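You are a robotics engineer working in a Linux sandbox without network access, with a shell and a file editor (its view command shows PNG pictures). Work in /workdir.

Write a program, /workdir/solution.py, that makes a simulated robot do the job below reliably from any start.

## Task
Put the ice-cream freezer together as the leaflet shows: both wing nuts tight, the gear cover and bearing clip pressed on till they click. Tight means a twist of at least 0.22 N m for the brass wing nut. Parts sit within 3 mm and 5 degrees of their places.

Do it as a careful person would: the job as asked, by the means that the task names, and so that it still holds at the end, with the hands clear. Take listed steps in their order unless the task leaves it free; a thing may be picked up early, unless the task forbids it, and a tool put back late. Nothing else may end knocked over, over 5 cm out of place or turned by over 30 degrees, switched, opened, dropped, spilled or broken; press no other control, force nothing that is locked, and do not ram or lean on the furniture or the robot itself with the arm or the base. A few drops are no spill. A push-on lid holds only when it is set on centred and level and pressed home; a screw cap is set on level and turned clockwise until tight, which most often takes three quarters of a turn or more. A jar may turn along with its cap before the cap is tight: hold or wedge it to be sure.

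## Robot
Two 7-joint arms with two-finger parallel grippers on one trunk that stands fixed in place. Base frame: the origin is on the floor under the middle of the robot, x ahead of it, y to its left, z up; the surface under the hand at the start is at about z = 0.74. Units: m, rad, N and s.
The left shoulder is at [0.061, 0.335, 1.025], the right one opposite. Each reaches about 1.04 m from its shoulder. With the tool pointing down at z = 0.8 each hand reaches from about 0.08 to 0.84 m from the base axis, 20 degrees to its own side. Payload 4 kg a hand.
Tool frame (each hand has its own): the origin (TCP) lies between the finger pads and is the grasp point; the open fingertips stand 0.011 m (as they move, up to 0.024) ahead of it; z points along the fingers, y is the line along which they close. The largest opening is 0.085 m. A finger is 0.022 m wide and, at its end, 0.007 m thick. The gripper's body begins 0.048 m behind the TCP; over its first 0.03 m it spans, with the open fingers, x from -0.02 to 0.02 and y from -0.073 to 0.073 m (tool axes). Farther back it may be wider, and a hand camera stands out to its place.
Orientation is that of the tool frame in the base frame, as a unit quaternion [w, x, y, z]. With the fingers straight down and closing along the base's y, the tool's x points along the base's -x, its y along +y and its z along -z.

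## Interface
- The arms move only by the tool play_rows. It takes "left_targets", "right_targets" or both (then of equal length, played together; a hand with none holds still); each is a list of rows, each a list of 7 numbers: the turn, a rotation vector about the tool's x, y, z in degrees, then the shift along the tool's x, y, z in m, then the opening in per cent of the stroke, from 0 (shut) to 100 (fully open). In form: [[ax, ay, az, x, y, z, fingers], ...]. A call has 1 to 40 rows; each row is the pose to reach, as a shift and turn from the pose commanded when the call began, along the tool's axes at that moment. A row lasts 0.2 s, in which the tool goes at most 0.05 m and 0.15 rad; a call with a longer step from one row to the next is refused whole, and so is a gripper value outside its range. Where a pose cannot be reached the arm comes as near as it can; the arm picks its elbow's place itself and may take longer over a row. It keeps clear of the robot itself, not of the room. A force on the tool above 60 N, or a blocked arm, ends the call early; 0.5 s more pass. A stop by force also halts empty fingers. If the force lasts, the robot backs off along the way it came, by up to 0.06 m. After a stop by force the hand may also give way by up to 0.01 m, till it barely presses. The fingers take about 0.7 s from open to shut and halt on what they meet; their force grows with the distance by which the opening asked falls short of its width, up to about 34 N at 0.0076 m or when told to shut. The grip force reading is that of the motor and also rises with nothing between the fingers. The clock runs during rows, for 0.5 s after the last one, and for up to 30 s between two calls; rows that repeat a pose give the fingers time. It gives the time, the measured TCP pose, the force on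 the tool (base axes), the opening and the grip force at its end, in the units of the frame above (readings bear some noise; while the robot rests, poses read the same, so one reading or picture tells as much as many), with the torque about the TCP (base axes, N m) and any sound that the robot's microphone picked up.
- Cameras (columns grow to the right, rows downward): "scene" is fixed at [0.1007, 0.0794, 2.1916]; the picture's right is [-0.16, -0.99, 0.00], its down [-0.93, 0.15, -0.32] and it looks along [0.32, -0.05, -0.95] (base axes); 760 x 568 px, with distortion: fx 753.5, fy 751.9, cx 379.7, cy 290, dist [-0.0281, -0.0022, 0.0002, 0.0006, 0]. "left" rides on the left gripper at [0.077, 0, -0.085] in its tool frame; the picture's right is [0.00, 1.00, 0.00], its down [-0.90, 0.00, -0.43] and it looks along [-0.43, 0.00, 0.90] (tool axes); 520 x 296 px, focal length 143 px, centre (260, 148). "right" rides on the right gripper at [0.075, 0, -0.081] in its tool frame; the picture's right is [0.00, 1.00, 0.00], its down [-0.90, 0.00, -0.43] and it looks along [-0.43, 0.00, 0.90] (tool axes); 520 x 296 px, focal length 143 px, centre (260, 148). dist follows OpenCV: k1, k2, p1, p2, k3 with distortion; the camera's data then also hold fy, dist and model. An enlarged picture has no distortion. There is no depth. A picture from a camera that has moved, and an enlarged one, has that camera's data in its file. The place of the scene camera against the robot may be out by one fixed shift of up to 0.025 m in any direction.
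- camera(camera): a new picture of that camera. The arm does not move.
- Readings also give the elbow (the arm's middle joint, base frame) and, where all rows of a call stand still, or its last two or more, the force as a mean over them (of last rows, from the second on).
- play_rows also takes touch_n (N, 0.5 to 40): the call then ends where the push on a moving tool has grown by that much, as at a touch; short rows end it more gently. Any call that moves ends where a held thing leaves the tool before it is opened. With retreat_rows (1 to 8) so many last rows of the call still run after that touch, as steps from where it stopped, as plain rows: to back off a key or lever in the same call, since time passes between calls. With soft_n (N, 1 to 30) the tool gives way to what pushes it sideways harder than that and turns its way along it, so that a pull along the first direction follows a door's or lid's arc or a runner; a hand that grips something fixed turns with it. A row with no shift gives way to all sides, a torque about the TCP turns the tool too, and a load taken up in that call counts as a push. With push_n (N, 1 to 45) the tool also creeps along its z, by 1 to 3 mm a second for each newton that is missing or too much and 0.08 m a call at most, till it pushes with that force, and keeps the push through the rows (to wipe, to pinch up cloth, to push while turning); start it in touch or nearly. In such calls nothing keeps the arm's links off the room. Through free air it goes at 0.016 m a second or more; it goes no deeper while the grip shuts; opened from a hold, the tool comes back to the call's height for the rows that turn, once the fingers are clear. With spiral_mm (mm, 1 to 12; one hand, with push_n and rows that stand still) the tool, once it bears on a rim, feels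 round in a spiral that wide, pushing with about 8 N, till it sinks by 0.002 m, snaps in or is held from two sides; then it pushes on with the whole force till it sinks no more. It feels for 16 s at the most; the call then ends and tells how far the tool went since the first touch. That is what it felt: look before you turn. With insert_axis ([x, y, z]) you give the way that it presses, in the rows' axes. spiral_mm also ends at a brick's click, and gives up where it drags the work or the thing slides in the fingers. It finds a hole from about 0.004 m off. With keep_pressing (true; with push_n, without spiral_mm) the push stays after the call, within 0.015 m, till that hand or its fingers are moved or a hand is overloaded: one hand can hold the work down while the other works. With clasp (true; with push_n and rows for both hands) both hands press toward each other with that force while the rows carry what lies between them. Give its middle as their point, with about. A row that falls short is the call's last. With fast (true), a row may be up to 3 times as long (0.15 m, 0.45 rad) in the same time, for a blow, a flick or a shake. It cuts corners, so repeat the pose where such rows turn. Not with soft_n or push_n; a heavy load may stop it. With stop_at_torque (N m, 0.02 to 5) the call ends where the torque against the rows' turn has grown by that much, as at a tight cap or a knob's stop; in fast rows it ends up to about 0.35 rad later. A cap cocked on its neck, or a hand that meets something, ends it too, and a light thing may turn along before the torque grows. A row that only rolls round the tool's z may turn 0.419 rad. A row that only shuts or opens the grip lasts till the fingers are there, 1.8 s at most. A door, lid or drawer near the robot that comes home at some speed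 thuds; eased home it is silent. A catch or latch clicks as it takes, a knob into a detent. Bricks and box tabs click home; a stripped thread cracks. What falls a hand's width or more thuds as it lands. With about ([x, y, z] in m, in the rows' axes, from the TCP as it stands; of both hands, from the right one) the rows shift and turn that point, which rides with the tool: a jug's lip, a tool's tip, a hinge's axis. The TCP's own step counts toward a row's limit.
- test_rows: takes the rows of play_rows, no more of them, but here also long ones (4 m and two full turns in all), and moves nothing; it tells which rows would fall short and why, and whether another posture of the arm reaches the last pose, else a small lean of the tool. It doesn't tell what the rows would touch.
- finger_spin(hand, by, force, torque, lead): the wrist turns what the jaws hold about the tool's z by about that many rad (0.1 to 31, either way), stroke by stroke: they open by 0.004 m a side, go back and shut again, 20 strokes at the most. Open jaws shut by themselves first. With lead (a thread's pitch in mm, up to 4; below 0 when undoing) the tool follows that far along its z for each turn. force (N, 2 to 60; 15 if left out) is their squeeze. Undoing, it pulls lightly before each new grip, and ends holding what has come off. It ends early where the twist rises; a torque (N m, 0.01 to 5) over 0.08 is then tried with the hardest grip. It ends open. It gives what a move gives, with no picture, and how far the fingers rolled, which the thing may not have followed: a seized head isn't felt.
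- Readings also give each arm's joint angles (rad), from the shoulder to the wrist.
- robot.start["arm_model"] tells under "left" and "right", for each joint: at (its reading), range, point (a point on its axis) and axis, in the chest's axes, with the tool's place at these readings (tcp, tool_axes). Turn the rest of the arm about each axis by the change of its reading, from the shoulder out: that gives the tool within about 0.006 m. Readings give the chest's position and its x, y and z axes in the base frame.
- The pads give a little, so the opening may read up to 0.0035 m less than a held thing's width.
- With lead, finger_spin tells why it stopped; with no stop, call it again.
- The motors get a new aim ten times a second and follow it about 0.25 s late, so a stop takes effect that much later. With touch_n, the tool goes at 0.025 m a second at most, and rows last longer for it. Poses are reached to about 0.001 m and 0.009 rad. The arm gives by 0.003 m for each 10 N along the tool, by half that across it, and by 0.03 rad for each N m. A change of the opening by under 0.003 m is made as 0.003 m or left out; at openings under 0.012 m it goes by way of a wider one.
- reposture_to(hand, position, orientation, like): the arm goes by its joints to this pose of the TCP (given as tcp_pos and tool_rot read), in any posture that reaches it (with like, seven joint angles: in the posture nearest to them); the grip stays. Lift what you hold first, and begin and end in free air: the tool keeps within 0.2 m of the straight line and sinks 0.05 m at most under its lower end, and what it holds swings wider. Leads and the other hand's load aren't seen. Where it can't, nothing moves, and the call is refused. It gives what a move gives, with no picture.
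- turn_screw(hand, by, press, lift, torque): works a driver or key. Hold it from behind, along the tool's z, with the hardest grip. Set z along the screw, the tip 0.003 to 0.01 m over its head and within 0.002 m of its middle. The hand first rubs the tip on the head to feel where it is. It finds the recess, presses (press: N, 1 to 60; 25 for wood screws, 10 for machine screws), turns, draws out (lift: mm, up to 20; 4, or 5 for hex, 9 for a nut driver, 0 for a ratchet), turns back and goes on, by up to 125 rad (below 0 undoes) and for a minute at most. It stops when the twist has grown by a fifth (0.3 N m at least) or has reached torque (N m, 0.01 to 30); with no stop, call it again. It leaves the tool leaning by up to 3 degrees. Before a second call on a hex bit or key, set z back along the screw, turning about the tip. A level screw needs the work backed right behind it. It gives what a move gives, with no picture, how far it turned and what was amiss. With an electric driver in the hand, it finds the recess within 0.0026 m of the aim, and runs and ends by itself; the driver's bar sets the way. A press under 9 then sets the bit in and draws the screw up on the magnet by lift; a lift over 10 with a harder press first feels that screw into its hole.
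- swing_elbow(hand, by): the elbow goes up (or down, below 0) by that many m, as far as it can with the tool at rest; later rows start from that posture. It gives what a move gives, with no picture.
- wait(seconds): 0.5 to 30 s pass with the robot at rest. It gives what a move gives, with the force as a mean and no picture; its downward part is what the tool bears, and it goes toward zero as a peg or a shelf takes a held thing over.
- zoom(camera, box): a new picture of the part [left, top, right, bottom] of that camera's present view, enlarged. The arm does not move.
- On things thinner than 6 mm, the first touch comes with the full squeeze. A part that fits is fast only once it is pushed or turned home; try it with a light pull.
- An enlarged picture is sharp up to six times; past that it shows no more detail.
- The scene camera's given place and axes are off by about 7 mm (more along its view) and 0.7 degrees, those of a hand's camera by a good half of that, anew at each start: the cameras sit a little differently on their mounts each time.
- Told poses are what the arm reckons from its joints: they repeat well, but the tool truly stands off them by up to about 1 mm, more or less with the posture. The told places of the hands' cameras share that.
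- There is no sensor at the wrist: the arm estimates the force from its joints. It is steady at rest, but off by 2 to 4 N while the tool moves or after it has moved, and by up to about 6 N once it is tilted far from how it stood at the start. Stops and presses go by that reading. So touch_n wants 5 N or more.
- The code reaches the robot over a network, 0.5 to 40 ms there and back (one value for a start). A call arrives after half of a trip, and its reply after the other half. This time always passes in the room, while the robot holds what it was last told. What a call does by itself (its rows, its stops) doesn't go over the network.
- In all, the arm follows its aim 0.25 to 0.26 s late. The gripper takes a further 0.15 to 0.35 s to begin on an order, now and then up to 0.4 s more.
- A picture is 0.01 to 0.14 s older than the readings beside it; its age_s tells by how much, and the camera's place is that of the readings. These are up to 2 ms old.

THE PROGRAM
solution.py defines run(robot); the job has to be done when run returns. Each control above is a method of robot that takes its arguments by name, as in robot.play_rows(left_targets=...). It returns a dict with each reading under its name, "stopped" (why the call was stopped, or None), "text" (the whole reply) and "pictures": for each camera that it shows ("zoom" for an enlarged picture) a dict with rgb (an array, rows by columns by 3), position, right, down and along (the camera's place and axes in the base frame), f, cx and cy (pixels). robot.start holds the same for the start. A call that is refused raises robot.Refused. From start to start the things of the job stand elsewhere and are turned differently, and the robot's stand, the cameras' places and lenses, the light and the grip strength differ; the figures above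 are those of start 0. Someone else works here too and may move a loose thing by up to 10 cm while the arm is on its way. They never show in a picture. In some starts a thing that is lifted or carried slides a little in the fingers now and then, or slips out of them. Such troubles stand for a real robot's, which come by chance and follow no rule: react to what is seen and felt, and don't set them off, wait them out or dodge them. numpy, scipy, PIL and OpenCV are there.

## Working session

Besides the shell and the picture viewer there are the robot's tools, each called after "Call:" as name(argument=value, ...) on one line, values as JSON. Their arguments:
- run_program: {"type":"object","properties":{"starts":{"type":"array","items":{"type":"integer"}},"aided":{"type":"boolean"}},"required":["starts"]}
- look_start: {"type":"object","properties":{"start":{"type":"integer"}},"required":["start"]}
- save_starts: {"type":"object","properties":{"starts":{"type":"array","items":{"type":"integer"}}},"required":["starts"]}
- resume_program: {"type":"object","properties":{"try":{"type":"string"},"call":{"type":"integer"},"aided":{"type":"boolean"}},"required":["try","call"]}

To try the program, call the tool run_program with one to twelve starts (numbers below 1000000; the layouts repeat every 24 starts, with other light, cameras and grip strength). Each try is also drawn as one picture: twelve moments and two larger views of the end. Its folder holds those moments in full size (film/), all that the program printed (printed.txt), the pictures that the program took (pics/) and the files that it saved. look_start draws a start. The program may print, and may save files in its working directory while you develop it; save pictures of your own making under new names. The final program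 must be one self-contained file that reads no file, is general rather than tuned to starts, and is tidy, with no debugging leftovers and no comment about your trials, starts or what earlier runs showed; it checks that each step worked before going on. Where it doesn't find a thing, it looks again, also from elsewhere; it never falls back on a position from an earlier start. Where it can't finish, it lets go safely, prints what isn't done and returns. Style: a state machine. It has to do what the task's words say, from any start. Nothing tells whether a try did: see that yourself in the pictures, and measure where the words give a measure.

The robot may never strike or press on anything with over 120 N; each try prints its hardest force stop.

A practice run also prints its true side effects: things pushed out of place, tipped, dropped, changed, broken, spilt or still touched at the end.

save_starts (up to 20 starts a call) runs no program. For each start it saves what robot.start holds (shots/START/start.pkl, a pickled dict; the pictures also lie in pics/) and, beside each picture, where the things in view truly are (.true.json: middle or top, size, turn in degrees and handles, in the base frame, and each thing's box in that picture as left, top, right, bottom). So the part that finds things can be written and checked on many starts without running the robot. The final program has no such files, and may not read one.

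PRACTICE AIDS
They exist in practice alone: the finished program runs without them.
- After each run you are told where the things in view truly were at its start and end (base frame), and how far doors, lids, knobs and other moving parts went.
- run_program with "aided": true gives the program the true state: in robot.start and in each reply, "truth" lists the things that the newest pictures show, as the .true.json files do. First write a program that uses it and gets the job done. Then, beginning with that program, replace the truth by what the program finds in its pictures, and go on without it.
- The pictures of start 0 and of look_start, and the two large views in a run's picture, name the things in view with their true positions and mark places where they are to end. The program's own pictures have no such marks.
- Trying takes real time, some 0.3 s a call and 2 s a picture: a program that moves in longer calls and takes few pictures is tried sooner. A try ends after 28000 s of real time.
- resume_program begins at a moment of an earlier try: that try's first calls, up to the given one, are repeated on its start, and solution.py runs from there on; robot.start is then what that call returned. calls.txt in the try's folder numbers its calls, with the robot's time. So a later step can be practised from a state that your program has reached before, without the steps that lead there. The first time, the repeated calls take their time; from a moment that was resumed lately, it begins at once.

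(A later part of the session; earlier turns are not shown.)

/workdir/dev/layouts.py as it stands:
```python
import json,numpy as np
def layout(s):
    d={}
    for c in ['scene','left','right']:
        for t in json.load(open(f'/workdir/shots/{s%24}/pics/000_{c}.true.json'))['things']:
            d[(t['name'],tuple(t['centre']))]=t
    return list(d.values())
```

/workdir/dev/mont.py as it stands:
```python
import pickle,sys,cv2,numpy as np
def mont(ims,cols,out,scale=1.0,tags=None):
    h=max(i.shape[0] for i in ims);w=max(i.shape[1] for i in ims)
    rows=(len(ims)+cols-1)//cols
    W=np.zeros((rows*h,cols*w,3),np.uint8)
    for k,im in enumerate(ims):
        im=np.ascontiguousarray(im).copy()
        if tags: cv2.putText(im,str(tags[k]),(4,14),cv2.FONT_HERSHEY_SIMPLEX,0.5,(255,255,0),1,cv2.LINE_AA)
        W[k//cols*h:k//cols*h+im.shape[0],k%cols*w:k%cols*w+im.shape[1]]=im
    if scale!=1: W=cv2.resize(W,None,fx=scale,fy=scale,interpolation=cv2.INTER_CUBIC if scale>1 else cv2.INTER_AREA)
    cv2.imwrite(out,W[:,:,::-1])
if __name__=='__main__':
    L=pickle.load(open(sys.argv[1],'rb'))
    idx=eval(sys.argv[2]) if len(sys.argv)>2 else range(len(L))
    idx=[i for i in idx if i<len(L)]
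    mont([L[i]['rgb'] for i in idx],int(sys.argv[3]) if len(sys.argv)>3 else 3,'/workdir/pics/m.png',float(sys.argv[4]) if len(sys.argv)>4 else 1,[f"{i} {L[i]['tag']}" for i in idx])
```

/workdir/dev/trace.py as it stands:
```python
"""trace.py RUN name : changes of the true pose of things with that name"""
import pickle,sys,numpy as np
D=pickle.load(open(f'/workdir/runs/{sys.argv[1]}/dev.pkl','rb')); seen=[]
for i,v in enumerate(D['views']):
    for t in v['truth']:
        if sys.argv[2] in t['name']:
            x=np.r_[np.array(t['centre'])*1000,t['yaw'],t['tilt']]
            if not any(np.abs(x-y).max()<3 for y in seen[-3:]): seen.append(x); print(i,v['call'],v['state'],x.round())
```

```bash
cd /workdir && python3 dev/lg.py 018_start74 95 175 "" 210
```

```text
95 l 10r t (508.1 266.7 884.9 15.0 -5.1 0.3) e(-0.3 0.2 0.1) F(1 1 1) Tz-0.10 w28.0 J44,-21,1399  
96 l 3r t (508.9 266.8 877.4 15.5 -5.2 -0.4) e(0.5 0.3 0.6) F(0 1 2) Tz-0.06 w28.0 J43,-21,1397  
97 l 2r  (508.8 266.7 877.4 15.5 -5.2 -0.4) e(-0.1 -0.1 0) F(0 1 2) Tz-0.06 w12.0 J43,-21,1397  
98 FIT#38 dasher [36] share 0.71 d(0.1 0.4 0 0 0 0.3) (510.0 266.9 740.0 120.3) TRUE (511 266 740) yaw -60 tilt 0
98 == lift dasher
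99 l 3r  (508.3 266.7 883.7 15.5 -5.2 -0.4) e(-0.5 0 -0.7) F(-0 -0 -2) Tz-0.21 w12.0 J44,-21,1399  
100 l 4r  (509.4 266.9 902.8 15.7 -5.1 -0.2) e(0.6 0.2 0.4) F(-0 0 -0) Tz-0.20 w8.0 J47,-21,1405  
100 == aim dasher
101 l 21r  (599.0 151.5 1087.3 -41.2 -5.4 -0.7) e(0 -0.3 -0.1) F(-0 0 -2) Tz-0.12 w8.0 J89,24,1378  
102 FIT#39 tub [37] share 0.67 d(0.2 -0.1 0 0) (668.8 121.2 740.0 63.7) TRUE (669 120 740) yaw 64 tilt 0
102 FIT#40 tub [37] share 0.67 d(0.2 0.3 0 0 0 21.1) (668.7 121.6 740.0 63.8) TRUE (669 120 740) yaw 64 tilt 0
103 l 2r  (599.9 168.1 1072.4 -41.2 -4.9 -0.4) e(0 0.5 0) F(0 0 -1) Tz0.03 w8.0 J86,25,1380  
104 FIT#41 cream cylinder [38] share 0.79 d(-0.1 -0.2 0 0) (669.6 121.8 752.0 63.8) TRUE (669 121 752) yaw -111 tilt 0
104 == insert dasher
105 l 6r  (669.1 122.2 1038.3 -41.1 -5.6 -0.3) e(0.3 -0.5 4.9) F(0 1 7) Tz-0.20 w8.0 J91,23,1316  
106 FIT#42 dasher [39] share 0.32 d(0.2 1.0 -0.1 0.5 -0.1 0) (670.0 121.2 900.9 63.6) TRUE (677 114 874) yaw -132 tilt 2
106 FIT#43 dasher [39] share 0.36 d(-0.5 3.1 -3.4 1.5 0.2 0.4) (667.8 121.5 897.5 64.1 0.3 1.1) TRUE (677 114 874) yaw -132 tilt 2
106 held dasher (0 0 0 0) true (6 -7 -27) tilt 2 cpu 1.4
107 l 2r  (668.8 122.2 1025.4 -40.8 -5.2 -0.1) e(0 -0.5 -2.0) F(-0 -1 4) Tz-0.12 w8.0 J89,23,1315  
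108 l 3r t (668.5 124.0 1016.4 -40.7 -4.4 -0.4) e(-0.3 1.3 -3.0) F(-2 1 -1) Tz-0.07 w8.0 J89,23,1312  
109 l 4r t (667.8 121.9 1012.0 -41.2 -5.3 -0.3) e(-1.0 -0.8 0.6) F(-1 -0 1) Tz-0.08 w8.0 J86,23,1317  
110 l 22r t (669.5 122.7 919.9 -41.2 -5.5 -0.4) e(0.7 0 17.5) F(-2 1 1) Tz-0.05 w8.0 J71,24,1306 TOUCH
111 SUNK dasher False 26.5 off (0.8 -0.2)
112 l 18r  (669.8 122.5 1026.6 -40.9 -5.1 -0.7) e(0.2 0 -0.8) F(-0 0 -2) Tz-0.10 w8.0 J90,23,1313  
112 == aim dasher
113 l 6r  (598.9 151.4 1088.3 -41.0 -4.9 -0.3) e(-0.2 -0.4 0.9) F(1 0 -1) Tz-0.11 w8.0 J89,23,1377  
114 FIT#44 tub [40] share 0.69 d(0.1 0.1 0 0) (668.7 121.3 740.0 63.8) TRUE (669 120 740) yaw 64 tilt 0
114 FIT#45 tub [40] share 0.68 d(0 0.1 0 0 0 20.9) (668.7 121.4 740.0 63.7) TRUE (669 120 740) yaw 64 tilt 0
115 l 2r  (600.3 167.6 1072.3 -41.1 -5.6 -0.1) e(0.4 0.1 -0.1) F(1 -0 -1) Tz-0.09 w8.0 J85,25,1382  
116 FIT#46 cream cylinder [41] share 0.81 d(-1.4 -0.6 0 0) (669.5 120.4 752.0 63.7) TRUE (669 119 752) yaw -110 tilt 0
116 == insert dasher
117 l 6r  (668.7 121.6 1033.1 -41.0 -5.0 -0.3) e(0 0.4 -0.3) F(0 -0 -1) Tz-0.24 w8.0 J91,23,1313  
118 FIT#47 dasher [42] share 0.30 d(0 0.2 -0.1 0.1) (669.1 121.1 895.6 63.8 -0.1 0.2) TRUE (673 116 869) yaw -131 tilt 3
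118 FIT#48 dasher [42] share 0.35 d(2.6 13.2 -4.3 4.5 -0.9 0.1) (658.6 129.2 891.4 63.9 -0.9 4.7) TRUE (673 116 869) yaw -131 tilt 3
118 held dasher (0 0 0 0) true (4 -5 -27) tilt 3 cpu 1.3
119 l 2r  (669.1 121.2 1026.5 -41.0 -5.0 -0.3) e(0.4 0 -0.9) F(-1 -0 -1) Tz-0.15 w8.0 J89,23,1313  
120 l 1r t (668.6 121.4 1024.7 -41.0 -5.4 -0.6) e(-0.1 0.2 0.3) F(-2 -0 0) Tz-0.12 w8.0 J88,23,1316  
121 l 3r t (668.4 121.1 1018.9 -41.0 -4.9 -0.3) e(-0.3 -0.1 -0.5) F(0 1 0) Tz-0.11 w8.0 J88,23,1314  
122 l 6r t (668.7 121.1 1012.4 -41.5 -5.4 -0.7) e(0 -0.1 1.0) F(-0) Tz-0.15 w8.0 J86,23,1316  
123 l 23r t (668.5 121.5 920.2 -41.1 -5.1 -0.2) e(-0.2 0.3 17.8) F(-0 -0 1) Tz-0.04 w8.0 J71,23,1305 TOUCH
125 l 2r  (668.9 121.5 920.1 -41.1 -5.1 -0.2) e(0.1 -0.2 2.9) F(-1 2 5) Tz-0.13 w8.0 J71,23,1305  
126 l 2r  (669.3 121.6 920.0 -41.1 -5.3 -0.1) e(0.7 -0.3 2.9) F(-2 2 9) Tz-0.11 w8.0 J71,23,1305  
127 l 2r  (668.9 122.1 919.8 -41.1 -5.7 -0.1) e(0 0.1 2.8) F(-3 2 11) Tz-0.17 w8.0 J70,23,1307  
128 l 2r  (668.6 122.6 919.7 -41.3 -5.7 0.1) e(0.3 0.2 2.9) F(-4 2 14) Tz-0.20 w8.0 J70,24,1308  
128 SUNK dasher False 26.3 off (-0.1 1.4)
129 l 18r  (668.8 122.6 1027.1 -41.3 -5.7 0.1) e(0.4 -0.3 -11.8) F(-1 0 -2) Tz-0.20 w8.0 J88,23,1319  
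129 == aim dasher
130 l 6r  (598.5 151.7 1086.9 -40.8 -5.3 -0.5) e(-0.7 -0.3 -0.5) F(2 -0 -1) Tz-0.14 w8.0 J88,23,1378  
131 FIT#49 tub [43] share 0.70 d(-0.1 -0.3 0 0) (669.0 121.2 740.0 63.7) TRUE (669 120 740) yaw 64 tilt 0
131 FIT#50 tub [43] share 0.69 d(0.1 0.2 0 0 0 21.1) (668.9 121.4 740.0 63.8) TRUE (669 120 740) yaw 64 tilt 0
132 l 2r  (600.7 166.0 1073.0 -41.3 -4.9 -0.1) e(0.5 0.1 0.6) F(0 1 -0) Tz-0.33 w8.0 J86,25,1379  
133 FIT#51 cream cylinder [44] share 0.81 d(0 0.2 0 0) (669.5 120.3 752.0 63.8) TRUE (669 119 752) yaw -110 tilt 0
133 == insert dasher
134 l 6r  (668.4 121.1 1033.1 -40.8 -5.3 -0.5) e(-0.3 -0.1 -0.3) F(-0 1 -1) Tz-0.06 w8.0 J90,22,1315  
135 FIT#52 dasher [45] share 0.31 d(-0.3 -0.8 0.1 -0.4 0.1 0) (669.9 119.2 895.8 64.0 0.3 -0.5) TRUE (673 115 869) yaw -131 tilt 3
135 FIT#53 dasher [45] share 0.35 d(-0.6 2.3 -10.8 0.6 0.2 -1.2) (667.0 120.2 884.9 62.8 0.4 0.5) TRUE (673 115 869) yaw -131 tilt 3
135 held dasher (0 0 0 0) true (4 -5 -27) tilt 3 cpu 1.3
136 l 2r  (668.3 121.3 1027.3 -41.2 -5.3 -0.5) e(-0.4 0.1 -0.1) F(-0) Tz-0.01 w8.0 J89,23,1315  
137 l 1r t (669.1 121.1 1025.2 -40.8 -5.0 -0.2) e(0.4 -0.1 0.8) F(-1 1 -1) Tz-0.04 w8.0 J89,22,1313  
138 l 3r t (668.6 121.5 1018.9 -41.2 -5.2 -0.5) e(-0.1 0.3 -0.5) F(0 1 -1) Tz-0.06 w8.0 J88,23,1315  
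139 l 6r t (669.3 120.8 1010.6 -41.2 -5.1 -0.5) e(0.6 -0.4 -0.8) F(-0 -0 0) Tz-0.06 w8.0 J86,23,1314  
140 l 22r t (668.7 121.0 919.9 -40.8 -5.4 -0.1) e(0 -0.2 17.5) F(0 2 2) Tz-0.20 w8.0 J71,23,1306 TOUCH
142 l 2r  (669.0 121.3 919.8 -40.8 -5.4 -0.2) e(0.2 0 2.9) F(0 0 4) Tz-0.11 w8.0 J71,23,1306  
143 l 2r  (669.3 121.6 919.7 -40.8 -5.4 -0.4) e(0.2 0.3 2.9) F(-2 1 9) Tz-0.13 w8.0 J71,23,1306  
144 l 2r  (669.1 121.4 919.7 -40.8 -5.4 -0.2) e(0.1 -0.3 3.0) F(-2 2 12) Tz-0.13 w8.0 J71,23,1306  
145 l 2r  (668.6 122.4 919.5 -40.9 -5.7 -0.2) e(-0.1 0.6 2.8) F(-4 2 16) Tz-0.10 w8.0 J70,23,1307  
145 SUNK dasher False 26.1 off (-0.1 1.2)
145 !! Trouble: the dasher does not go in
145 == recover dasher
145 == put_back dasher
146 l 26r  (508.8 267.7 913.9 15.2 -4.9 0.2) e(-1.2 0 -9.0) F(-0 0 -1) Tz-0.14 w8.0 J50,-22,1407  
147 FIT#54 dasher [46] share 0.22 d(0.1 0.1 -0.1 0.1) (508.9 268.9 776.4 120.0 -0.6 0.2) TRUE (515 268 750) yaw -75 tilt 3
147 FIT#55 dasher [46] share 0.32 d(3.1 16.7 -13.7 6.1 -1.6 0.6) (492.9 263.4 762.9 120.5 -2.2 6.2) TRUE (515 268 750) yaw -75 tilt 3
147 held dasher (0 0 0 0) true (6 -1 -27) tilt 3 cpu 1.2
148 l 2r  (508.9 267.0 904.9 15.2 -4.9 -0.7) e(-0.3 0.2 -0.5) F(-0 0 -0) Tz-0.18 w8.0 J48,-21,1405  
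149 l 4r t (510.4 266.5 904.3 15.2 -4.9 -0.7) e(1.2 -0.3 17.9) F(0) Tz-0.28 w8.0 J48,-21,1405 TOUCH
150 l 2r  (510.4 266.2 904.2 15.2 -5.0 -0.7) e(-0.1 -0.3 2.9) F(-1 0 5) Tz-0.27 w8.0 J47,-21,1405  
151 l 2r  (510.2 266.4 904.0 15.2 -5.2 -0.7) e(0 0.2 2.8) F(-3 -1 11) Tz-0.21 w8.0 J47,-21,1405  
152 l 2r  (510.0 266.1 903.8 15.2 -5.5 -0.7) e(0.3 -0.2 2.8) F(-3 0 15) Tz-0.16 w8.0 J47,-21,1406  
152 SUNK dasher False 26.4 off (0.8 -0.7)
153 l 2r  (509.4 265.9 903.4 15.2 -5.5 -0.7) e(-0.9 0.1 -8.9) F(-0 1 -1) Tz-0.11 w28.0 J47,-21,1406  
154 l 4r  (509.4 265.6 938.4 15.2 -5.5 -0.7) e(0 -0.3 0.1) F(0 -0 -1) Tz-0.14 w28.0 J52,-22,1414  
154 == survey dasher
155 l 9r  (479.8 389.7 1100.2 0.2 -0.2 0.3) e(-1.1 0.6 0.2) F(1 -1 -1) Tz-0.19 w84.8 J86,10,1431  
157 l 12r  (775.0 388.4 1099.2 -0.1 -19.8 -0.3) e(0.1 -0.7 -0.8) F(-1 0 -1) Tz-0.17 w84.8 J85,8,1311  
159 l 8r  (774.7 208.4 1100.0 0 -20.3 -0.1) e(-0.2 -0.7 0) F(-0 2 0) Tz-0.36 w84.8 J87,-8,1301  
161 l 8r  (800.0 18.6 1099.7 2.5 -32.6 -6.1) e(0.1 0.2 -0.3) F(1 2 -1) Tz-0.46 w84.8 J73,-25,1277  
163 l 8r  (635.0 -31.2 1100.2 0.1 -20.4 -0.1) e(0.1 -0.3 0.2) F(1 0 -1) Tz-0.35 w84.8 J83,-33,1338  
165 l 7r  (480.9 28.4 1100.5 0.1 0.2 0.2) e(0 -0.7 0.5) F(1 -0 -1) Tz-0.22 w84.8 J94,-32,1392  
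167 l 8r  (480.6 210.0 1099.6 0.1 0.1 -0.2) e(-0.3 0.9 -0.4) F(0 -1 0) Tz0.04 w84.8 J87,-12,1427  
169 l 11r  (400.6 449.6 1079.7 0.1 0.1 -0.2) e(0.6 -0.4 -0.3) F(0 -1 0) Tz0.02 w84.8 J81,23,1442  
170 r 5r  (484.7 -387.0 1099.4 0.2 0.2 0.1) e(0.1 0.5 -0.6) F(-0 -2 -0) Tz0.26 w85.2 J87,16,1427  
172 r 12r  (777.7 -388.6 1101.5 0 -20.1 -0.2) e(-0.3 -1.1 1.5) F(-1 -2 -1) Tz0.30 w85.2 J86,11,1307  
174 r 8r  (779.9 -206.8 1099.7 -0.2 -20.6 0.3) e(0.1 0.4 -0.3) F(-1 -2 0) Tz0.17 w85.2 J88,-6,1291  
```

```bash
cd /workdir && python3 dev/lg.py 018_start89 296 345 "" 200; python3 dev/trace.py 018_start89 spacer
```

```text
296 l 2r t (631.1 170.1 899.3 -12.5 0 0.2) e(0 0 0.7) F(1 -1 -1) Tz-0.11 w30.8 J70,5,1317  
297 l 6r t (631.5 170.2 894.8 -12.0 -0.4 -0.2) e(0.4 0.1 4.2) F(0 -1 -0) Tz-0.15 w30.8 J69,6,1316 TOUCH
298 l 3r t (631.8 170.0 894.7 -11.9) e(0.7 -0.1 4.1) F(0 -0 4) Tz-0.20 w30.8 J70,6,1314  
298 SUNK spacer True 0.1 off (0.7 -0.1)
298 == release spacer
299 l 2r  (631.8 170.0 894.8 -11.9) e(-0.7 0.1 -4.0) F(0 -1 -0) Tz-0.16 w47.5 J70,6,1315  
300 l 4r  (631.6 169.7 931.2 -11.9) e(-0.2 -0.3 0.1) F(1 -1 -1) Tz-0.09 w47.5 J75,5,1324  
300 == check spacer
301 l 4r  (631.9 170.5 959.5 -11.8) e(0.3 0.8 -0.5) F(0 -1 -0) Tz-0.18 w60.4 J79,5,1330  
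303 l 4r  (555.2 185.0 970.3 -11.8 0.1 0) e(0.1 -0.4 0.3) F(1 -2 -1) Tz-0.29 w60.4 J72,4,1381  
305 l 5r  (589.3 85.8 975.0 -11.8 0.2 0.1) e(-0.3 -0.6 0) F(-0 -2 -2) Tz-0.18 w60.4 J80,-5,1340  
306 FIT#102 tub [81] share 0.63 d(-0.6 0.6 0 0) (636.2 71.5 740.0 -87.4) TRUE (638 72 740) yaw -87 tilt 0
306 FIT#103 tub [81] share 0.60 d(0.4 -0.3 0 0 0 21.2) (635.8 71.2 740.0 -87.3) TRUE (638 72 740) yaw -87 tilt 0
306 FIT#104 spacer [79, 80] share 0.42 d(-0.8 -0.4 0 0) (630.6 170.4 875.0 -27.3) TRUE (633 171 865) yaw 85 tilt 0
306 FIT#105 spacer [79, 80] share 0.54 d(1.9 0.5 0 0) (632.5 170.0 869.5 -27.3) TRUE (633 171 865) yaw 85 tilt 0
306 FIT#106 spacer [79, 80] share 0.78 d(-0.9 -0.3 0 0) (631.6 170.1 865.0 -27.3) TRUE (633 171 865) yaw 85 tilt 0
306 == tick_off spacer
306 == choose spacer
306 PLAN right  spacer cost 1.0 (508.9 156.4 769.2 105.0) -> (641.0 -27.5 894.2 32.7) cpu 0.4
306 == approach spacer
307 l 17r  (399.9 450.9 1079.2 -0.2 0.1 -0.1) e(-0.1 0.9 -0.8) F(0 -2 -1) Tz-0.26 w60.4 J81,25,1442  
308 r 30r  (508.7 156.7 806.1 105.2 0.2 0) e(-0.2 0.3 0.1) F(0 0 2) Tz-0.02 w47.1 J69,54,1225  
309 FIT#107 spacer [82] share 0.81 d(-1.8 -2.2 0 0) (507.1 154.2 740.0 0) TRUE (507 155 740) yaw -80 tilt 0
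310 r 2r  (507.0 154.5 800.6 104.7 -0.3 0.2) e(-0.1 0.3 0.6) F(0 0 -0) Tz-0.04 w47.1 J68,54,1227  
311 FIT#108 spacer [83] share 0.81 d(0.1 0.1 0 0) (507.1 154.3 740.0 0) TRUE (507 155 740) yaw -80 tilt 0
311 == grasp spacer
312 r 5r t (506.6 153.7 775.5 105.0 0.1 -0.2) e(-0.5 -0.6 -1.7) F(0 1 0) Tz-0.09 w47.1 J65,54,1217  
313 r 3r t (508.0 154.4 770.5 105.0 0.1 -0.2) e(0.9 0.1 1.3) F(-0 1 0) Tz-0.04 w47.1 J65,54,1213  
314 r 1r t (506.1 154.2 769.0 105.1 -0.2 0.3) e(-1.0 -0.1 -0.2) F(0 -0 1) Tz-0.11 w47.1 J65,54,1212  
315 r 2r  (506.6 154.2 769.5 105.1 -0.2 0.1) e(0.5 0 0.5) F(0 0 1) Tz-0.13 w30.4 J65,54,1213  
316 FIT#109 spacer [84] share 0.77 d(-0.6 -0.3 0 0) (506.5 154.0 740.0 0) TRUE (507 155 740) yaw -79 tilt 0
316 == lift spacer
317 r 3r  (507.3 154.4 776.1 105.1 -0.2 0.3) e(0.7 0.2 -0.4) F(-0 1 -0) Tz-0.07 w30.4 J66,54,1215  
318 r 4r  (505.9 154.5 794.1 105.1 -0.2 0.1) e(-0.7 0.3 -0.4) F(0) Tz-0.07 w30.4 J67,54,1224  
318 == aim spacer
319 r 24r  (505.6 154.8 924.1 105.0 -0.3 0.2) e(-69.4 122.0 -55.4) F(-1 -0 1) Tz0.01 w0 J85,55,1263 the held thing left the tool
319 !! Trouble: the spacer has slipped out of the fingers
319 == recover spacer
320 r 2r  (505.6 154.7 923.3 105.0 -0.3 0.2) e(-0.3 0.2 129.2) F(-1) Tz0.03 w47.5 J84,55,1263  
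321 r 7r  (505.4 155.2 1010.8 105.1 -0.3 0.2) e(-0.2 0.5 0.8) F(0 1 -0) Tz0.07 w47.5 J102,56,1256  
322 r reposture_to {position: [0.4, -0.45, 1.08], orientation: [0, 1.0, 0, 0], like: [-0.33, 0.15, 0, 1.55, 0, 1.4, 0.33]} (399.3 -450.6 1080.4 0 -0.1 -0.1)  F(1 1 2) Tz-0.05 w47.5 J80,20,1443  
322 == survey spacer
323 l 5r  (482.4 389.4 1099.6 -0.2 0.2 0) e(0 -0.2 -0.4) F(1 -1 -0) Tz-0.21 w85.1 J87,16,1428  
325 l 12r  (775.2 391.4 1100.7 0.2 -20.1 0) e(0.1 1.8 0.7) F(-2 -1 0) Tz-0.16 w85.1 J86,11,1309  
327 l 8r  (775.6 208.6 1100.2 0.2 -20.2 0.1) e(0.5 -1.0 0.2) F(-1 -0 0) Tz-0.12 w85.1 J88,-6,1294  
329 l 8r  (798.1 18.8 1099.6 2.7 -32.2 -6.4) e(-1.2 -0.4 -0.4) F(-2 -2 -0) Tz-0.19 w85.1 J74,-22,1275  
331 l 8r  (634.6 -29.7 1100.6 -0.1 -20.0 0.1) e(-0.5 0.7 0.6) F(-1 -1 -2) Tz-0.02 w85.1 J84,-28,1330  
333 l 7r  (482.5 29.7 1099.8 -0.1 0.1 -0.1) e(0.1 0.1 -0.2) F(1 -1 -1) Tz-0.18 w85.1 J94,-26,1388  
335 l 8r  (482.2 209.6 1100.8 -0.1 0.2 -0.1) e(-0.2 0 0.8) F(1 -2 -0) Tz-0.16 w85.1 J88,-7,1423  
337 l 11r  (399.0 450.4 1080.3 0.2 -0.3 0.1) e(-1.0 0.4 0.3) F(1 -2 -1) Tz-0.11 w85.1 J80,25,1442  
338 r 5r  (487.8 -388.0 1099.5 0.1 0.1 -0.2) e(0.5 1.5 -0.5) F(-1 0 1) Tz-0.04 w85.1 J87,8,1429  
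340 r 12r  (779.2 -391.3 1099.5 -0.3 -19.9 0.2) e(0.2 -1.8 -0.5) F(-0 1 0) Tz-0.06 w85.1 J86,5,1304  
342 r 8r  (780.4 -208.3 1101.3 0 -20.7 0.2) e(-0.3 0.9 1.3) F(2 0 1) Tz-0.13 w85.1 J87,-10,1294  
344 r 8r  (803.0 -19.7 1100.2 -3.1 -32.8 6.5) e(-0.1 -0.4 0.2) F(0 1 -1) Tz-0.16 w85.1 J73,-27,1276  
0 4 wake [507. 155. 753. -80.   0.]
0 4 wake [562. 460. 753. 113.   0.]
76 283 aim [576.  88. 962.  84.   1.]
77 285 aim [557. 187. 947.  84.   0.]
78 287 insert [507. 155. 753. -80.   0.]
78 287 insert [633. 171. 946.  84.   0.]
79 302 check [633. 171. 878.  85.   0.]
85 324 survey [551.  24. 753.  72. 180.]
```

```bash
cd /workdir && python3 dev/lg.py 018_start89 345 365 "FIT|LOCATE|==|!!|PLAN" 200 | head -60; cat dev/plantest.py; ls dev
```

```text
351 FIT#110 tub [96, 90, 89] share 0.69 d(-0.1 1.0 0 0) (637.2 71.7 740.0 -87.3) TRUE (638 72 740) yaw -87 tilt 0
351 FIT#111 tub [96, 90, 89] share 0.63 d(0.2 0.1 0 0 0 42.0) (637.2 71.5 740.0 -87.3) TRUE (638 72 740) yaw -87 tilt 0
351 LOCATE 0.607430670703562
351 FIT#112 drying stand [86] share 0.61 d(0 0 0 0) (712.8 481.7 740.0 71.7) 
351 LOCATE 0.5753268955972364
351 FIT#113 gear frame [94, 89, 93] share 0.58 d(0 0 0 0) (685.6 -199.5 740.0 -90.8) TRUE (687 -198 740) yaw -91 tilt 0
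351 LOCATE 0.6005063542196744
351 FIT#114 crank [98, 92, 97] share 0.60 d(0 0 0 0) (563.3 -271.0 749.8 94.8 2.0 -5.8) TRUE (561 -270 750) yaw 162 tilt 95
351 LOCATE 0.6065204769918835
351 FIT#115 gear cover [93] share 0.61 d(0 0 0 0) (710.2 -420.5 740.0 0) TRUE (710 -420 740) yaw 157 tilt 0
351 LOCATE 0.7092925069168768
351 FIT#116 crown gear [90, 97, 91] share 0.71 d(0 0 0 0 0 10.1) (488.1 30.0 740.0 20.0) TRUE (489 29 740) yaw 110 tilt 0
351 FIT#117 spacer [89, 96, 97] share 0.37 d(1.3 3.5 0 0) (645.7 -27.5 865.0 -72.3) TRUE (551 24 740) yaw 72 tilt 180
351 LOCATE 0
351 FIT#118 spacer [] share 0.00 d(0 0 0 0) (0 0 740.0 0) TRUE (551 24 740) yaw 72 tilt 180
351 LOCATE 0.6250890885291364
351 FIT#119 bearing clip [95, 88, 94] share 0.62 d(0 0 0 0) (881.4 -33.2 740.0 29.4) TRUE (882 -32 740) yaw -151 tilt 0
351 LOCATE 0.6389635512019074
351 FIT#120 wing nut [92, 98] share 0.64 d(0 0 0 0) (569.6 -376.8 740.0 121.9) TRUE (570 -378 740) yaw 122 tilt 0
351 LOCATE 0.6407217931620802
351 FIT#121 wing nut [97, 90, 98] share 0.64 d(0 0 0 0) (506.5 -75.6 740.0 170.8) TRUE (507 -76 740) yaw -10 tilt 0
import sys,os,pickle,time; os.chdir('/tmp'); sys.path.insert(0,'/workdir/dev')
from surv import *
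class R: Refused=Exception
for s in eval(sys.argv[1]):
    R.start=pickle.load(open(f'/workdir/shots/{s}/start.pkl','rb')); job=Job(R); job.things=true_things(s); stand=job.find(STAND)
    for t,at in zip(job.loose(SCRAPER),ON_STAND): t.anchor=stand; t.local=at
    tub=job.find(TUB); tub.done=True; tub.pose=pose(*tub.pose[:3,3],yaw=wrap(yaw_of(tub.pose)+45,180)-45)
    job.ground=[p[:2] for t in job.things for p in t.points if p[2]<TABLE+2]
    o=f'{s}:'; t0=time.time()
    while job.todo:
        try: job.choose()
        except Trouble as e:
            o+=f' **{job.part.kind.name}**'
            if job.part.kind is TUB: break
            p=job.loose(job.step.kind)[0]; p.pose=job.base.pose@job.todo[0][1][0]; p.done=True; job.todo.pop(0); continue
        p=job.part; lean=Rotation.from_matrix((job.plan.hold@DOWN)[:3,:3]).as_euler('ZYX',degrees=True)[1]
        o+=f" {'>'*(job.place is None)}{p.kind.name.split()[-1][:3]}{job.plan.arm.side[0].upper()}{lean:.0f}"
        if p.kind is not TUB and job.place is None: o+=str(job.plan.place[:2,3])
        if p.kind is TUB: o+=str(np.round([*(job.plan.place-p.pose)[:2,3],wrap(yaw_of(job.plan.place)-yaw_of(p.pose))]))
        p.anchor=None; p.pose=job.plan.place
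        if p.kind is CAN and job.place is not None: p.pose=pose(*p.pose[:3,3],yaw=yaw_of(tub.pose))
        if job.place is not None:
            if p.kind is NUT: p.pose=p.pose@pose(z=-7.7)
            p.pose=p.pose@job.step.rests[0]; p.done=True; job.todo.pop(0)
    print(o.replace('-0','0'),f'{time.time()-t0:.0f}s',flush=True)
aided.py
c0.py
cal3.pkl
checktest.py
clipdbg.py
cls.py
detdbg.py
dettest.py
ed.py
g_job_old.txt
handlook.py
handview.py
handview2.py
hook.py
layouts.py
lg.py
meas.py
mk.sh
mkresume.py
mont.py
nut1.py
nut2.py
nutsum.py
paramfit.py
plantest.py
plotlay.py
presses.py
resume.py
scrdbg.py
shares.py
slidetest.py
smoke.py
sol.py
sum.sh
surv.py
surveyonly.py
sv.py
t1.py
t2.py
t3.py
t4.py
t5.py
t6.py
t7.py
trace.py
turns.py
vptest.py
xlib.py
yawtest.py
```

```bash
cd /workdir && python3 dev/lg.py 018_start85 330 400 "" 200 | cut -c1-190
```

```text
330 r 8r  (778.3 -209.9 1099.7 0 -19.9 0.1) e(0.3 -0.2 -0.3) F(-0 -1 1) Tz-0.24 w85.1 J89,-10,1290  
332 r 8r  (803.7 -18.4 1099.2 -3.4 -33.0 6.5) e(0.8 0.4 -0.8) F(-1 -1 1) Tz-0.02 w85.1 J73,-27,1276  
334 r 8r  (637.1 28.8 1099.6 0.1 -20.3 0.2) e(0.1 -1.4 -0.4) F(-0 -1 1) Tz-0.06 w85.1 J83,-35,1339  
336 r 7r  (482.7 -29.8 1099.3 0.2 -0.2 0.1) e(-0.2 0 -0.7) F(0 -0 0) Tz-0.10 w85.1 J93,-35,1393  
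338 r 8r  (482.7 -210.1 1101.3 -0.2 0.2 -0.1) e(-0.2 -0.3 1.3) F(-1 0 -0) Tz-0.18 w85.1 J87,-15,1426  
339 FIT#113 tub [99, 93, 92] share 0.70 d(0.7 0 0 0 0 -0.3) (649.3 79.7 740.0 -89.8) TRUE (650 80 740) yaw -90 tilt 0
339 FIT#114 tub [99, 93, 92] share 0.68 d(0.2 -0.6 0 0 0 42.4) (648.7 79.9 740.0 -89.5) TRUE (650 80 740) yaw -90 tilt 0
339 LOCATE 0.6823728950369214
339 FIT#115 drying stand [89, 90] share 0.68 d(0 0 0 0) (704.4 426.5 740.0 69.5) 
339 FIT#116 gear frame [99, 92] share 0.17 d(-2.0 -0.7 0 0 0 -0.6) (648.5 81.7 891.0 -90.1) TRUE (737 -217 740) yaw -84 tilt 0
339 LOCATE 0.5742522405585528
339 FIT#117 gear frame [97, 96, 92] share 0.58 d(0 0 0 0) (736.8 -217.2 740.0 -83.5) TRUE (737 -217 740) yaw -84 tilt 0
339 LOCATE 0.5449756785176876
339 FIT#118 crank [101, 100, 93] share 0.55 d(0 0 0 0) (490.7 -196.7 749.8 93.5 2.0 -5.8) TRUE (489 -197 750) yaw 162 tilt 95
339 LOCATE 0.5615816415202954
339 FIT#119 gear cover [91, 98, 99] share 0.56 d(0 0 0 0 0 8.4) (820.4 39.6 740.0 17.7) TRUE (821 41 740) yaw -136 tilt 0
339 LOCATE 0.6277912066696298
339 FIT#120 crown gear [101, 92, 100] share 0.63 d(0 0 0 0 0 -2.4) (624.8 -151.3 740.0 62.4) TRUE (624 -152 740) yaw -130 tilt 0
339 LOCATE 0.5447447856104832
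339 FIT#121 bearing clip [95, 101, 100] share 0.54 d(0 -0.1 0 0 0 -0.8) (599.3 -304.7 740.0 6.0) TRUE (598 -305 740) yaw 11 tilt 0
339 LOCATE 0.6219299688153034
339 FIT#122 wing nut [95, 101] share 0.62 d(0 0 0 0) (636.4 -368.9 740.0 -0.2) TRUE (635 -371 740) yaw -180 tilt 0
339 LOCATE 0.5839095610085222
339 FIT#123 wing nut [95, 101, 96] share 0.58 d(0 0 0 0) (662.0 -302.7 740.0 129.9) TRUE (661 -305 740) yaw -51 tilt 0
339 == choose gear frame
339 PLAN right  gear frame cost 4.5 (733.2 -219.9 779.8 36.5 -15.0 0) -> (645.3 77.4 930.8 30.5 -15.0 0) cpu 0.8
339 == approach gear frame
340 r 18r  (733.7 -220.1 819.4 36.4 -15.0 -0.1) e(0.5 -0.2 -0.6) F(-0 -1 1) Tz-0.07 w81.2 J47,32,1273  
341 FIT#124 gear frame [102] share 0.68 d(-0.7 -0.5 0 0) (736.2 -216.5 740.0 -83.5) TRUE (737 -217 740) yaw -84 tilt 0
342 r 2r  (732.5 -219.4 814.8 37.0 -15.1 -0.2) e(-0.1 -0.1 0.8) F(0 -1 0) Tz-0.03 w81.2 J47,33,1272  
343 FIT#125 gear frame [103] share 0.68 d(-0.1 -0.2 0 0) (736.0 -216.5 740.0 -83.5) TRUE (737 -217 740) yaw -84 tilt 0
343 == grasp gear frame
344 r 6r t (732.3 -218.6 787.8 36.3 -15.1 -0.1) e(-0.1 0.6 0) F(-1 -2 0) Tz-0.01 w81.2 J43,33,1259  
345 r 3r t (732.5 -219.2 779.7 36.3 -15.0 0.5) e(0.1 0 -0.1) F(-0 -1 -0) Tz-0.09 w81.2 J43,33,1254  
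346 r 2r  (732.4 -219.4 779.6 36.3 -15.0 0.5) e(-0.1 -0.2 -0.1) F(0 -3 -1) Tz-0.16 w63.6 J43,33,1253  
347 FIT#126 gear frame [104] share 0.64 d(0.2 -0.2 0 0 0 0.2) (735.9 -216.7 740.0 -83.3) TRUE (737 -217 740) yaw -84 tilt 0
347 == lift gear frame
348 r 3r  (731.8 -219.5 785.9 36.4 -14.7 0.1) e(-0.6 -0.1 -0.7) F(-0 -0 -3) Tz-0.13 w63.6 J44,33,1257  
349 r 4r  (732.8 -219.1 805.9 36.2 -15.4 0.8) e(0.4 0.3 1.3) F(-0 -2 -4) Tz-0.12 w63.6 J46,33,1266  
349 == aim gear frame
350 r 19r  (573.7 24.9 988.7 30.1 -15.1 0.3) e(0 0.5 -0.9) F(1 -2 -3) Tz-0.14 w63.6 J60,-6,1370  
351 FIT#127 tub [105] share 0.71 d(-0.5 -0.6 0 0) (648.7 80.2 740.0 -89.5) TRUE (650 80 740) yaw -90 tilt 0
351 FIT#128 tub [105] share 0.71 d(-0.5 -0.3 0 0 0 20.8) (648.5 80.8 740.0 -89.7) TRUE (650 80 740) yaw -90 tilt 0
352 r 5r  (604.2 -59.5 974.1 30.2 -14.9 0.4) e(0.5 -0.3 -0.5) F(-0 -0 -3) Tz-0.14 w63.6 J56,4,1376  
354 r 9r  (601.7 139.5 974.5 30.2 -15.0 0.5) e(-0.9 0.5 -0.1) F(-1 -1 -2) Tz-0.11 w63.6 J72,-13,1293  
355 FIT#129 tub [106, 107] share 0.75 d(0.3 -0.1 0 0 0 -0.4) (648.5 80.0 740.0 -90.0) TRUE (650 80 740) yaw -90 tilt 0
355 == insert gear frame
356 r 5r  (645.6 77.6 972.8 29.2 -14.8 0.7) e(0.8 -0.1 0.2) F(-1 -1 -3) Tz-0.13 w63.6 J71,-7,1297  
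357 FIT#130 gear frame [108] share 0.51 d(0.2 -0.3 0.2 -0.7 -0.4 0.1) (648.9 79.6 933.4 -90.2 -0.4 -1.0) TRUE (650 81 922) yaw -91 tilt 4
357 FIT#131 gear frame [108] share 0.65 d(0.5 -1.3 -2.7 -2.8 -1.1 0.3) (647.9 79.3 930.5 -90.0 -1.1 -3.1) TRUE (650 81 922) yaw -91 tilt 4
357 SLIDE gear frame (-1.3 -0.5 -2.7 -2.8 -1.1 0.3) true (1 1 -11) tilt 4 cpu 1.7
358 r 2r  (643.7 77.5 969.0 29.3 -18.2 0.4) e(-0.3 0 0) F(1 -1 -3) Tz0.11 w63.6 J63,-7,1314  
359 r 1r t (643.8 77.3 966.3 29.5 -18.1 -0.3) e(-0.2 -0.2 0.3) F(-0 -2 -3) Tz0.14 w63.6 J63,-8,1313  
360 r 3r t (644.1 77.0 960.4 29.5 -18.0 -0.2) e(0.1 -0.5 -0.6) F(-1 -1 -3) Tz0.09 w63.6 J62,-8,1312  
361 r 5r t (644.5 77.7 953.6 29.5 -17.9 0.3) e(0.5 0.2 0.6) F(2 -1 -3) Tz0.10 w63.6 J61,-7,1310  
362 r 1r t (644.5 77.2 949.2 29.5 -18.0 0.1) e(0.5 -0.3 0.2) F(1 -3 -4) Tz0.16 w63.6 J60,-7,1309  
363 r 3r t (643.3 78.0 944.5 29.5 -18.2 -0.3) e(-0.7 0.5 0.5) F(2 -2 -3) Tz0.35 w63.6 J59,-8,1310  
364 r 6r t (644.2 77.6 938.1 29.4 -17.9 -0.4) e(0.2 0.1 2.1) F(1 -1 -2) Tz0.15 w63.6 J59,-8,1307 TOUCH
365 r 2r t (644.3 77.6 937.9 29.4 -18.0 0) e(0.3 0.1 1.9) F(3 -1 2) Tz0.30 w63.6 J58,-8,1307  
366 r 2r  (644.5 77.9 936.8 29.6 -18.1 -0.1) e(-0.3 0.4 1.9) F(2 -1 4) Tz0.35 w63.6 J58,-8,1307  
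367 r 3r {push_n: 10, spiral_mm: 4} (634.3 81.3 932.8 22.8 -19.3 4.6) e(-10.2 3.4 -4.0) F(0 -4 6) Tz0.23 w63.6 J53,-12,1318  {went: [-0.0101, 0.0034, -0.0038]}
368 r 7r t (634.8 81.1 932.7 24.1 -18.6 3.3) e(-9.2 3.6 0) F(0 -2 0) Tz0.15 w63.6 J55,-12,1314 TOUCH
368 SUNK gear frame True -0.3 off (-9.2 3.6)
368 == release gear frame
369 r 2r  (634.4 81.5 932.3 24.2 -18.8 3.8) e(-0.4 0.4 -0.4) F(-1 -1 -1) Tz-0.02 w81.6 J54,-12,1315  
370 r 5r  (634.7 81.5 973.0 24.2 -18.8 3.8) e(0.3 0 0.4) F(-1 -1 -0) Tz-0.18 w81.6 J60,-12,1324  
370 == check gear frame
371 r 3r  (634.5 81.6 975.5 24.2 -18.8 3.8) e(-0.2 0.1 -0.5) F(-1 -2 0) Tz-0.20 w60.5 J61,-11,1324  
373 r 3r  (627.1 51.6 986.2 24.2 -18.9 3.7) e(0.7 -0.1 0.2) F(-0 -1 2) Tz-0.10 w60.5 J59,-10,1344  
375 r 2r  (604.8 67.3 991.1 24.1 -18.7 3.8) e(-0.1 0.6 0.1) F(-1 -0 0) Tz-0.10 w60.5 J58,-12,1351  
376 FIT#132 tub [111] share 0.31 d(3.3 -4.2 0 0) (644.4 76.7 740.0 -90.0) TRUE (638 84 740) yaw -95 tilt 0
376 FIT#133 tub [111] share 0.57 d(-3.9 -11.3 0 0) (637.2 83.8 740.0 -90.0) TRUE (638 84 740) yaw -95 tilt 0
376 FIT#134 tub [111] share 0.75 d(0.7 0.1 0 0 0 16.6) (637.1 83.1 740.0 -94.4) TRUE (638 84 740) yaw -95 tilt 0
376 FIT#135 gear frame [109, 110] share 0.50 d(-0.1 0.9 2.7 -10.0) (638.1 83.8 903.7 -94.4 0 -10.0) TRUE (640 84 874) yaw -95 tilt 11
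376 FIT#136 gear frame [109, 110] share 0.54 d(0.9 -0.4 2.7 -10.0 -0.1 0.6) (637.7 83.0 898.2 -93.7 0 -10.0) TRUE (640 84 874) yaw -95 tilt 11
376 FIT#137 gear frame [109, 110] share 0.67 d(-1.1 -1.6 2.7 -10.0) (636.2 84.2 893.7 -94.4 0 -10.0) TRUE (640 84 874) yaw -95 tilt 11
376 == tick_off gear frame
376 == choose wing nut
376 PLAN right  wing nut cost 0 (662.0 -302.7 767.0 39.9) -> (629.6 -15.0 934.0 25.6) cpu 0.4
376 == approach wing nut
377 r 22r  (661.6 -303.1 801.6 39.8) e(-0.4 -0.4 0.2) F(-0 -2 0) Tz-0.13 w56.3 J58,34,1277  
378 FIT#138 wing nut [112] share 0.83 d(-0.4 2.7 0 0 0 -0.4) (660.2 -304.8 740.0 129.4) TRUE (661 -305 740) yaw -51 tilt 0
379 r 2r  (660.1 -305.1 795.2 39.3) e(-0.1 -0.3 -0.2) F(0 -2 1) Tz-0.08 w56.3 J57,34,1275  
380 FIT#139 wing nut [113] share 0.83 d(0.2 0.2 0 0 0 -0.1) (660.0 -304.8 740.0 129.4) TRUE (661 -305 740) yaw -51 tilt 0
380 == grasp wing nut
381 r 5r t (659.4 -304.4 774.9 39.4) e(-0.6 0.4 -0.1) F(0 -1 -1) Tz-0.08 w56.3 J55,34,1266  
382 r 3r t (660.4 -305.0 767.3 39.3) e(0.4 -0.2 0.3) F(-0 -0 1) Tz-0.07 w56.3 J54,34,1262  
383 r 2r  (660.2 -305.0 767.2 39.3 0 0.1) e(-0.2 0 -0.1) F(-0 -0 1) Tz-0.07 w42.0 J54,34,1262  
384 FIT#140 wing nut [114] share 0.79 d(-0.4 0.2 0 0 0 -0.7) (660.1 -305.2 740.0 128.7) TRUE (661 -305 740) yaw -51 tilt 1
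384 == lift wing nut
385 r 3r  (659.8 -304.9 774.0 39.3 0 0.1) e(-0.4 0.1 -0.2) F(-0 -1 -0) Tz-0.15 w42.0 J55,34,1265  
386 r 4r  (660.8 -305.4 792.3 39.4 0 0.1) e(0.6 -0.4 0.1) F(0 -1 -1) Tz-0.15 w42.0 J57,34,1274  
386 == aim wing nut
387 r 22r  (566.3 50.9 992.6 26.3 0.2 0.1) e(-1.7 0.8 -0.6) F(0 -1 1) Tz-0.08 w42.0 J91,-11,1297  
388 FIT#141 tub [115] share 0.76 d(-1.1 -0.2 0 0) (637.1 85.0 740.0 -94.4) TRUE (638 84 740) yaw -95 tilt 0
388 FIT#142 tub [115] share 0.66 d(0.9 0.8 0 0 0 21.1) (637.4 83.8 740.0 -94.3) TRUE (638 84 740) yaw -95 tilt 0
389 r 5r  (561.1 -48.1 978.2 26.3 -0.2 -0.1) e(0.6 -0.5 0) F(0 -0 -1) Tz-0.04 w42.0 J78,-4,1351  
390 FIT#143 tub [116] share 0.76 d(0.1 -1.1 0 0) (636.0 84.9 740.0 -94.3) TRUE (638 84 740) yaw -95 tilt 0
390 == insert wing nut
391 r 5r  (628.6 -13.8 959.9 26.3 -0.1 0.1) e(-0.2 0 -0.3) F(0 -0 1) Tz-0.15 w42.0 J88,-3,1278  
392 FIT#144 wing nut [117] share 0.78 d(0 -0.3 -0.8 -0.1) (628.7 -13.8 931.9 115.8 0 -0.2) TRUE (629 -14 931) yaw -64 tilt 0
392 FIT#145 wing nut [117] share 0.82 d(0.1 0.3 -1.8 0.2 0 0.5) (628.2 -14.0 930.9 116.3 0 0.1) TRUE (629 -14 931) yaw -64 tilt 0
392 held wing nut (0 0 0 0) true (1 -0 -2) tilt 0 cpu 0.6
393 r 2r  (628.5 -13.8 954.6 26.5 0 0.1) e(-0.3 0 0.4) F(-0 1 1) Tz-0.11 w42.0 J87,-3,1277  
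394 r 1r t (629.1 -13.3 951.7 26.5 -0.1 0.1) e(0.3 0.5 0.5) F(0 -0 0) Tz-0.14 w42.0 J87,-3,1277  
395 r 3r t (628.9 -14.4 945.5 25.9 0 0.1) e(0.1 -0.6 -0.7) F(-0 -0 0) Tz0.02 w42.0 J86,-4,1276  
396 r 5r t (628.7 -14.2 938.7 26.3 0 0.1) e(-0.1 -0.4 0.5) F(1 -1 0) Tz0.05 w42.0 J85,-3,1276  
397 r 6r t (628.5 -14.5 935.1 26.3 0.2 0.1) e(-0.3 -0.7 4.9) F(-1 -4 1) Tz-0.01 w42.0 J85,-3,1274 TOUCH
398 SUNK wing nut True 0.9 off (-0.3 -0.7)
398 == release wing nut
399 r 2r  (628.8 -13.5 935.0 26.2 -0.3 0.2) e(0.3 1.0 -0.1) F(0 -1 0) Tz-0.05 w56.3 J84,-4,1277  
400 r 4r  (629.0 -13.4 969.6 26.2 -0.3 0.2) e(0.2 0.1 0.3) F(-1 -1 -1) Tz-0.10 w56.3 J90,-3,1279  
400 == run_down wing nut
```

```bash
cd /workdir && python3 dev/lg.py 018_start89 352 2000 "spacer|!!|PLAN" 170 | head -40; cat dev/sv.py | head -50; cat dev/surv.py
```

```text
381 FIT#129 spacer [90, 97, 110] share 0.61 d(0 0 0 0) (551.0 23.9 740.0 0) TRUE (551 24 740) yaw 72 tilt 180
381 == choose spacer
381 !! Trouble: there is no way to take the spacer
381 == recover spacer
382 == survey spacer
411 FIT#140 spacer [118, 124, 125] share 0.57 d(0 0 0 0) (550.6 23.4 740.0 0) TRUE (551 24 740) yaw 72 tilt 180
411 == choose spacer
411 !! Trouble: there is no way to take the spacer
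411 == recover spacer
412 == survey spacer
441 FIT#151 spacer [] share 0.00 d(0 0 0 0) (0 0 740.0 0) TRUE (551 24 740) yaw 72 tilt 180
471 FIT#162 spacer [132, 139, 152] share 0.61 d(0 0 0 0) (550.8 23.9 740.0 0) TRUE (551 24 740) yaw 72 tilt 180
471 == choose spacer
471 !! Trouble: there is no way to take the spacer
471 == recover spacer
472 == survey spacer
501 FIT#173 spacer [160, 166, 167] share 0.55 d(0 0 0 0) (550.5 23.7 740.0 0) TRUE (551 24 740) yaw 72 tilt 180
501 == choose spacer
501 !! Trouble: there is no way to take the spacer
501 == recover spacer
502 == survey spacer
531 FIT#184 spacer [] share 0.00 d(0 0 0 0) (0 0 740.0 0) TRUE (551 24 740) yaw 72 tilt 180
561 FIT#195 spacer [174, 181, 194] share 0.60 d(0 0 0 0) (550.9 23.7 740.0 0) TRUE (551 24 740) yaw 72 tilt 180
561 == choose spacer
561 !! Trouble: there is no way to take the spacer
561 == recover spacer
562 == survey spacer
591 FIT#206 spacer [202, 208, 209] share 0.58 d(0 0 0 0) (550.8 23.3 740.0 0) TRUE (551 24 740) yaw 72 tilt 180
591 == choose spacer
591 !! Trouble: there is no way to take the spacer
591 == recover spacer
592 == survey spacer
621 FIT#217 spacer [] share 0.00 d(0 0 0 0) (0 0 740.0 0) TRUE (551 24 740) yaw 72 tilt 180
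651 FIT#228 spacer [216, 223, 236] share 0.60 d(0 0 0 0) (550.9 23.8 740.0 0) TRUE (551 24 740) yaw 72 tilt 180
651 == choose spacer
651 !! Trouble: there is no way to take the spacer
651 == recover spacer
652 == survey spacer
681 FIT#239 spacer [244, 250, 251] share 0.57 d(0 0 0 0) (550.6 23.7 740.0 0) TRUE (551 24 740) yaw 72 tilt 180
681 == choose spacer
"""sv.py RUN [view ids] cols scale | RUN f[fit ids] : show views, or fits with model overlay"""
import sys,pickle,numpy as np,cv2
sys.path.insert(0,'/workdir/dev')
from sol import *
from mont import mont
KINDS={k.name:k for k in globals().values() if isinstance(k,Kind)}
def load(r): return pickle.load(open(f'/workdir/runs/{r}/dev.pkl','rb'))
class A:
    def __init__(s,m,w): s.mount=m; s.width=w
def mkview(d,mounts=None):
    return View(d,A((mounts or {}).get(d['side'],d['mount']),d['width']),d['tool'])
def mkthing(name,T,rest=None,done=False):
    t=Thing(KINDS[name],T); t.rest=t.rest if rest is None else rest; t.done=done; return t
def bright(im): return (255*(im/255.)**0.7).astype(np.uint8)
def overlay(v,things,others=(),im=None,col=(255,0,255)):
    im=bright(v.rgb) if im is None else im
    for t in things:
        P,T=t.shape.edges(apply(inv(t.pose),v.camera[:3,3])); W=apply(t.pose,P); ok=v.shows(W,[o for o in others if o is not t])
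        for p in v.project(W[ok]): cv2.circle(im,tuple(np.round(p*16).astype(int)),9,col,-1,cv2.LINE_AA,4)
    return im
if __name__=='__main__':
    ims=[];tags=[];a=sys.argv[1:]; cols=3; sc=1.0
    while a:
        if a[0][0]=='-': cols,sc=int(a[0][1:].split('x')[0]),float(a[0].split('x')[1]); a=a[1:]; continue
        D=load(a[0]); q=a[1]; a=a[2:]
        if q[0]=='f':
            for i in eval(q[1:]):
                F=D['fits'][i]
                for k in F['views']:
                    ims.append(overlay(mkview(D['views'][k],F['mounts']),[mkthing(F['kind'],F['after'],F['rest'])],[mkthing(*o) for o in F['others']])); tags.append(f'f{i} v{k}')
        else:
            for k in eval(q): ims.append(bright(D['views'][k]['rgb'])); tags.append(f"v{k} {D['views'][k]['state']}")
    mont(ims,cols,'/workdir/pics/m.png',sc,tags)
"""survey data with calibrated mounts and true things"""
import sys,pickle,os; sys.path.insert(0,'/workdir/dev')
from sv import *
from layouts import layout
import sol
NAMES = {'wooden freezer tub': TUB, 'cream cylinder': CAN, 'dasher': DASHER, 'white scraper': SCRAPER, 'cylinder lid': LID, 'blue gear frame': FRAME,
         'black spacer': SPACER, 'brass crown gear': GEAR, 'freezer crank': CRANK, 'brass wing nut': NUT, 'blue gear cover': COVER, 'black bearing clip': CLIP}
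def true_pose(t):
    k = NAMES[t['name']]; c = np.array(t['centre']) * 1000; z = t['foot_top_z'][0] * 1000; yaw = t['yaw']
    if k is FRAME: return pose(*c[:2], z, yaw=yaw) @ pose(y=-37)
    if k is SCRAPER: return pose(*c, yaw=yaw, pitch=t['tilt']) @ pose(-6.2, z=46)
    if k is CRANK: return pose(*c[:2], 740, yaw=yaw - 68.6) @ pose(-29.4, 26.7) @ k.rest
    return pose(*c[:2], z, yaw=yaw)
def true_things(s):
    T=[Thing(NAMES[t['name']],true_pose(t)) for t in layout(s) if t['name'] in NAMES]
    a,b=[t for t in T if t.kind is SCRAPER]
    return T+[Thing(STAND,pose(*(a.pose[:2,3]+b.pose[:2,3])/2,TABLE,yaw=yaw_of(a.pose)))]
STARTS=[24,26,31,32,33,38,39,40,41,44,46,47]
def views_of(s):
    D=load(f'009_start{s}'); f=f'/workdir/runs/009_start{s}/mounts.pkl'
    if not os.path.exists(f):
        M={}
        for d in (D['views'][0],D['views'][9]):
            best=None; v=mkview(d)
            for o in product((-6,0,6),repeat=3):
                v.arm.mount=rigid(d['told_mount'],CAMERA+o); sh=fit_mount(v.arm,[v],(2.5,1.5,1,.6,.4,.25))
                if best is None or sh>best[0]: best=(sh,v.arm.mount)
            M[d['side']]=best[1]; print(s,d['side'],round(best[0],2),(best[1][:3,3]-CAMERA).round(1))
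        pickle.dump(M,open(f,'wb'))
    M=pickle.load(open(f,'rb'))
    return [mkview(d,M) for i,d in enumerate(D['views']) if i not in (0,9)]
```

```bash
cd /workdir && python3 dev/sv.py 018_start89 "f[129,162]" -3x1 && ls runs/018_start89 runs/018_start89/film | head -40
```

```text
runs/018_start89:
calls.txt
dev.pkl
film
film.png
log.txt
pics
printed.txt
solution.py

runs/018_start89/film:
00_0s.png
01_36s.png
02_89s.png
03_138s.png
04_197s.png
05_254s.png
06_348s.png
07_431s.png
08_609s.png
09_981s.png
10_1105s.png
11_1231s.png
```

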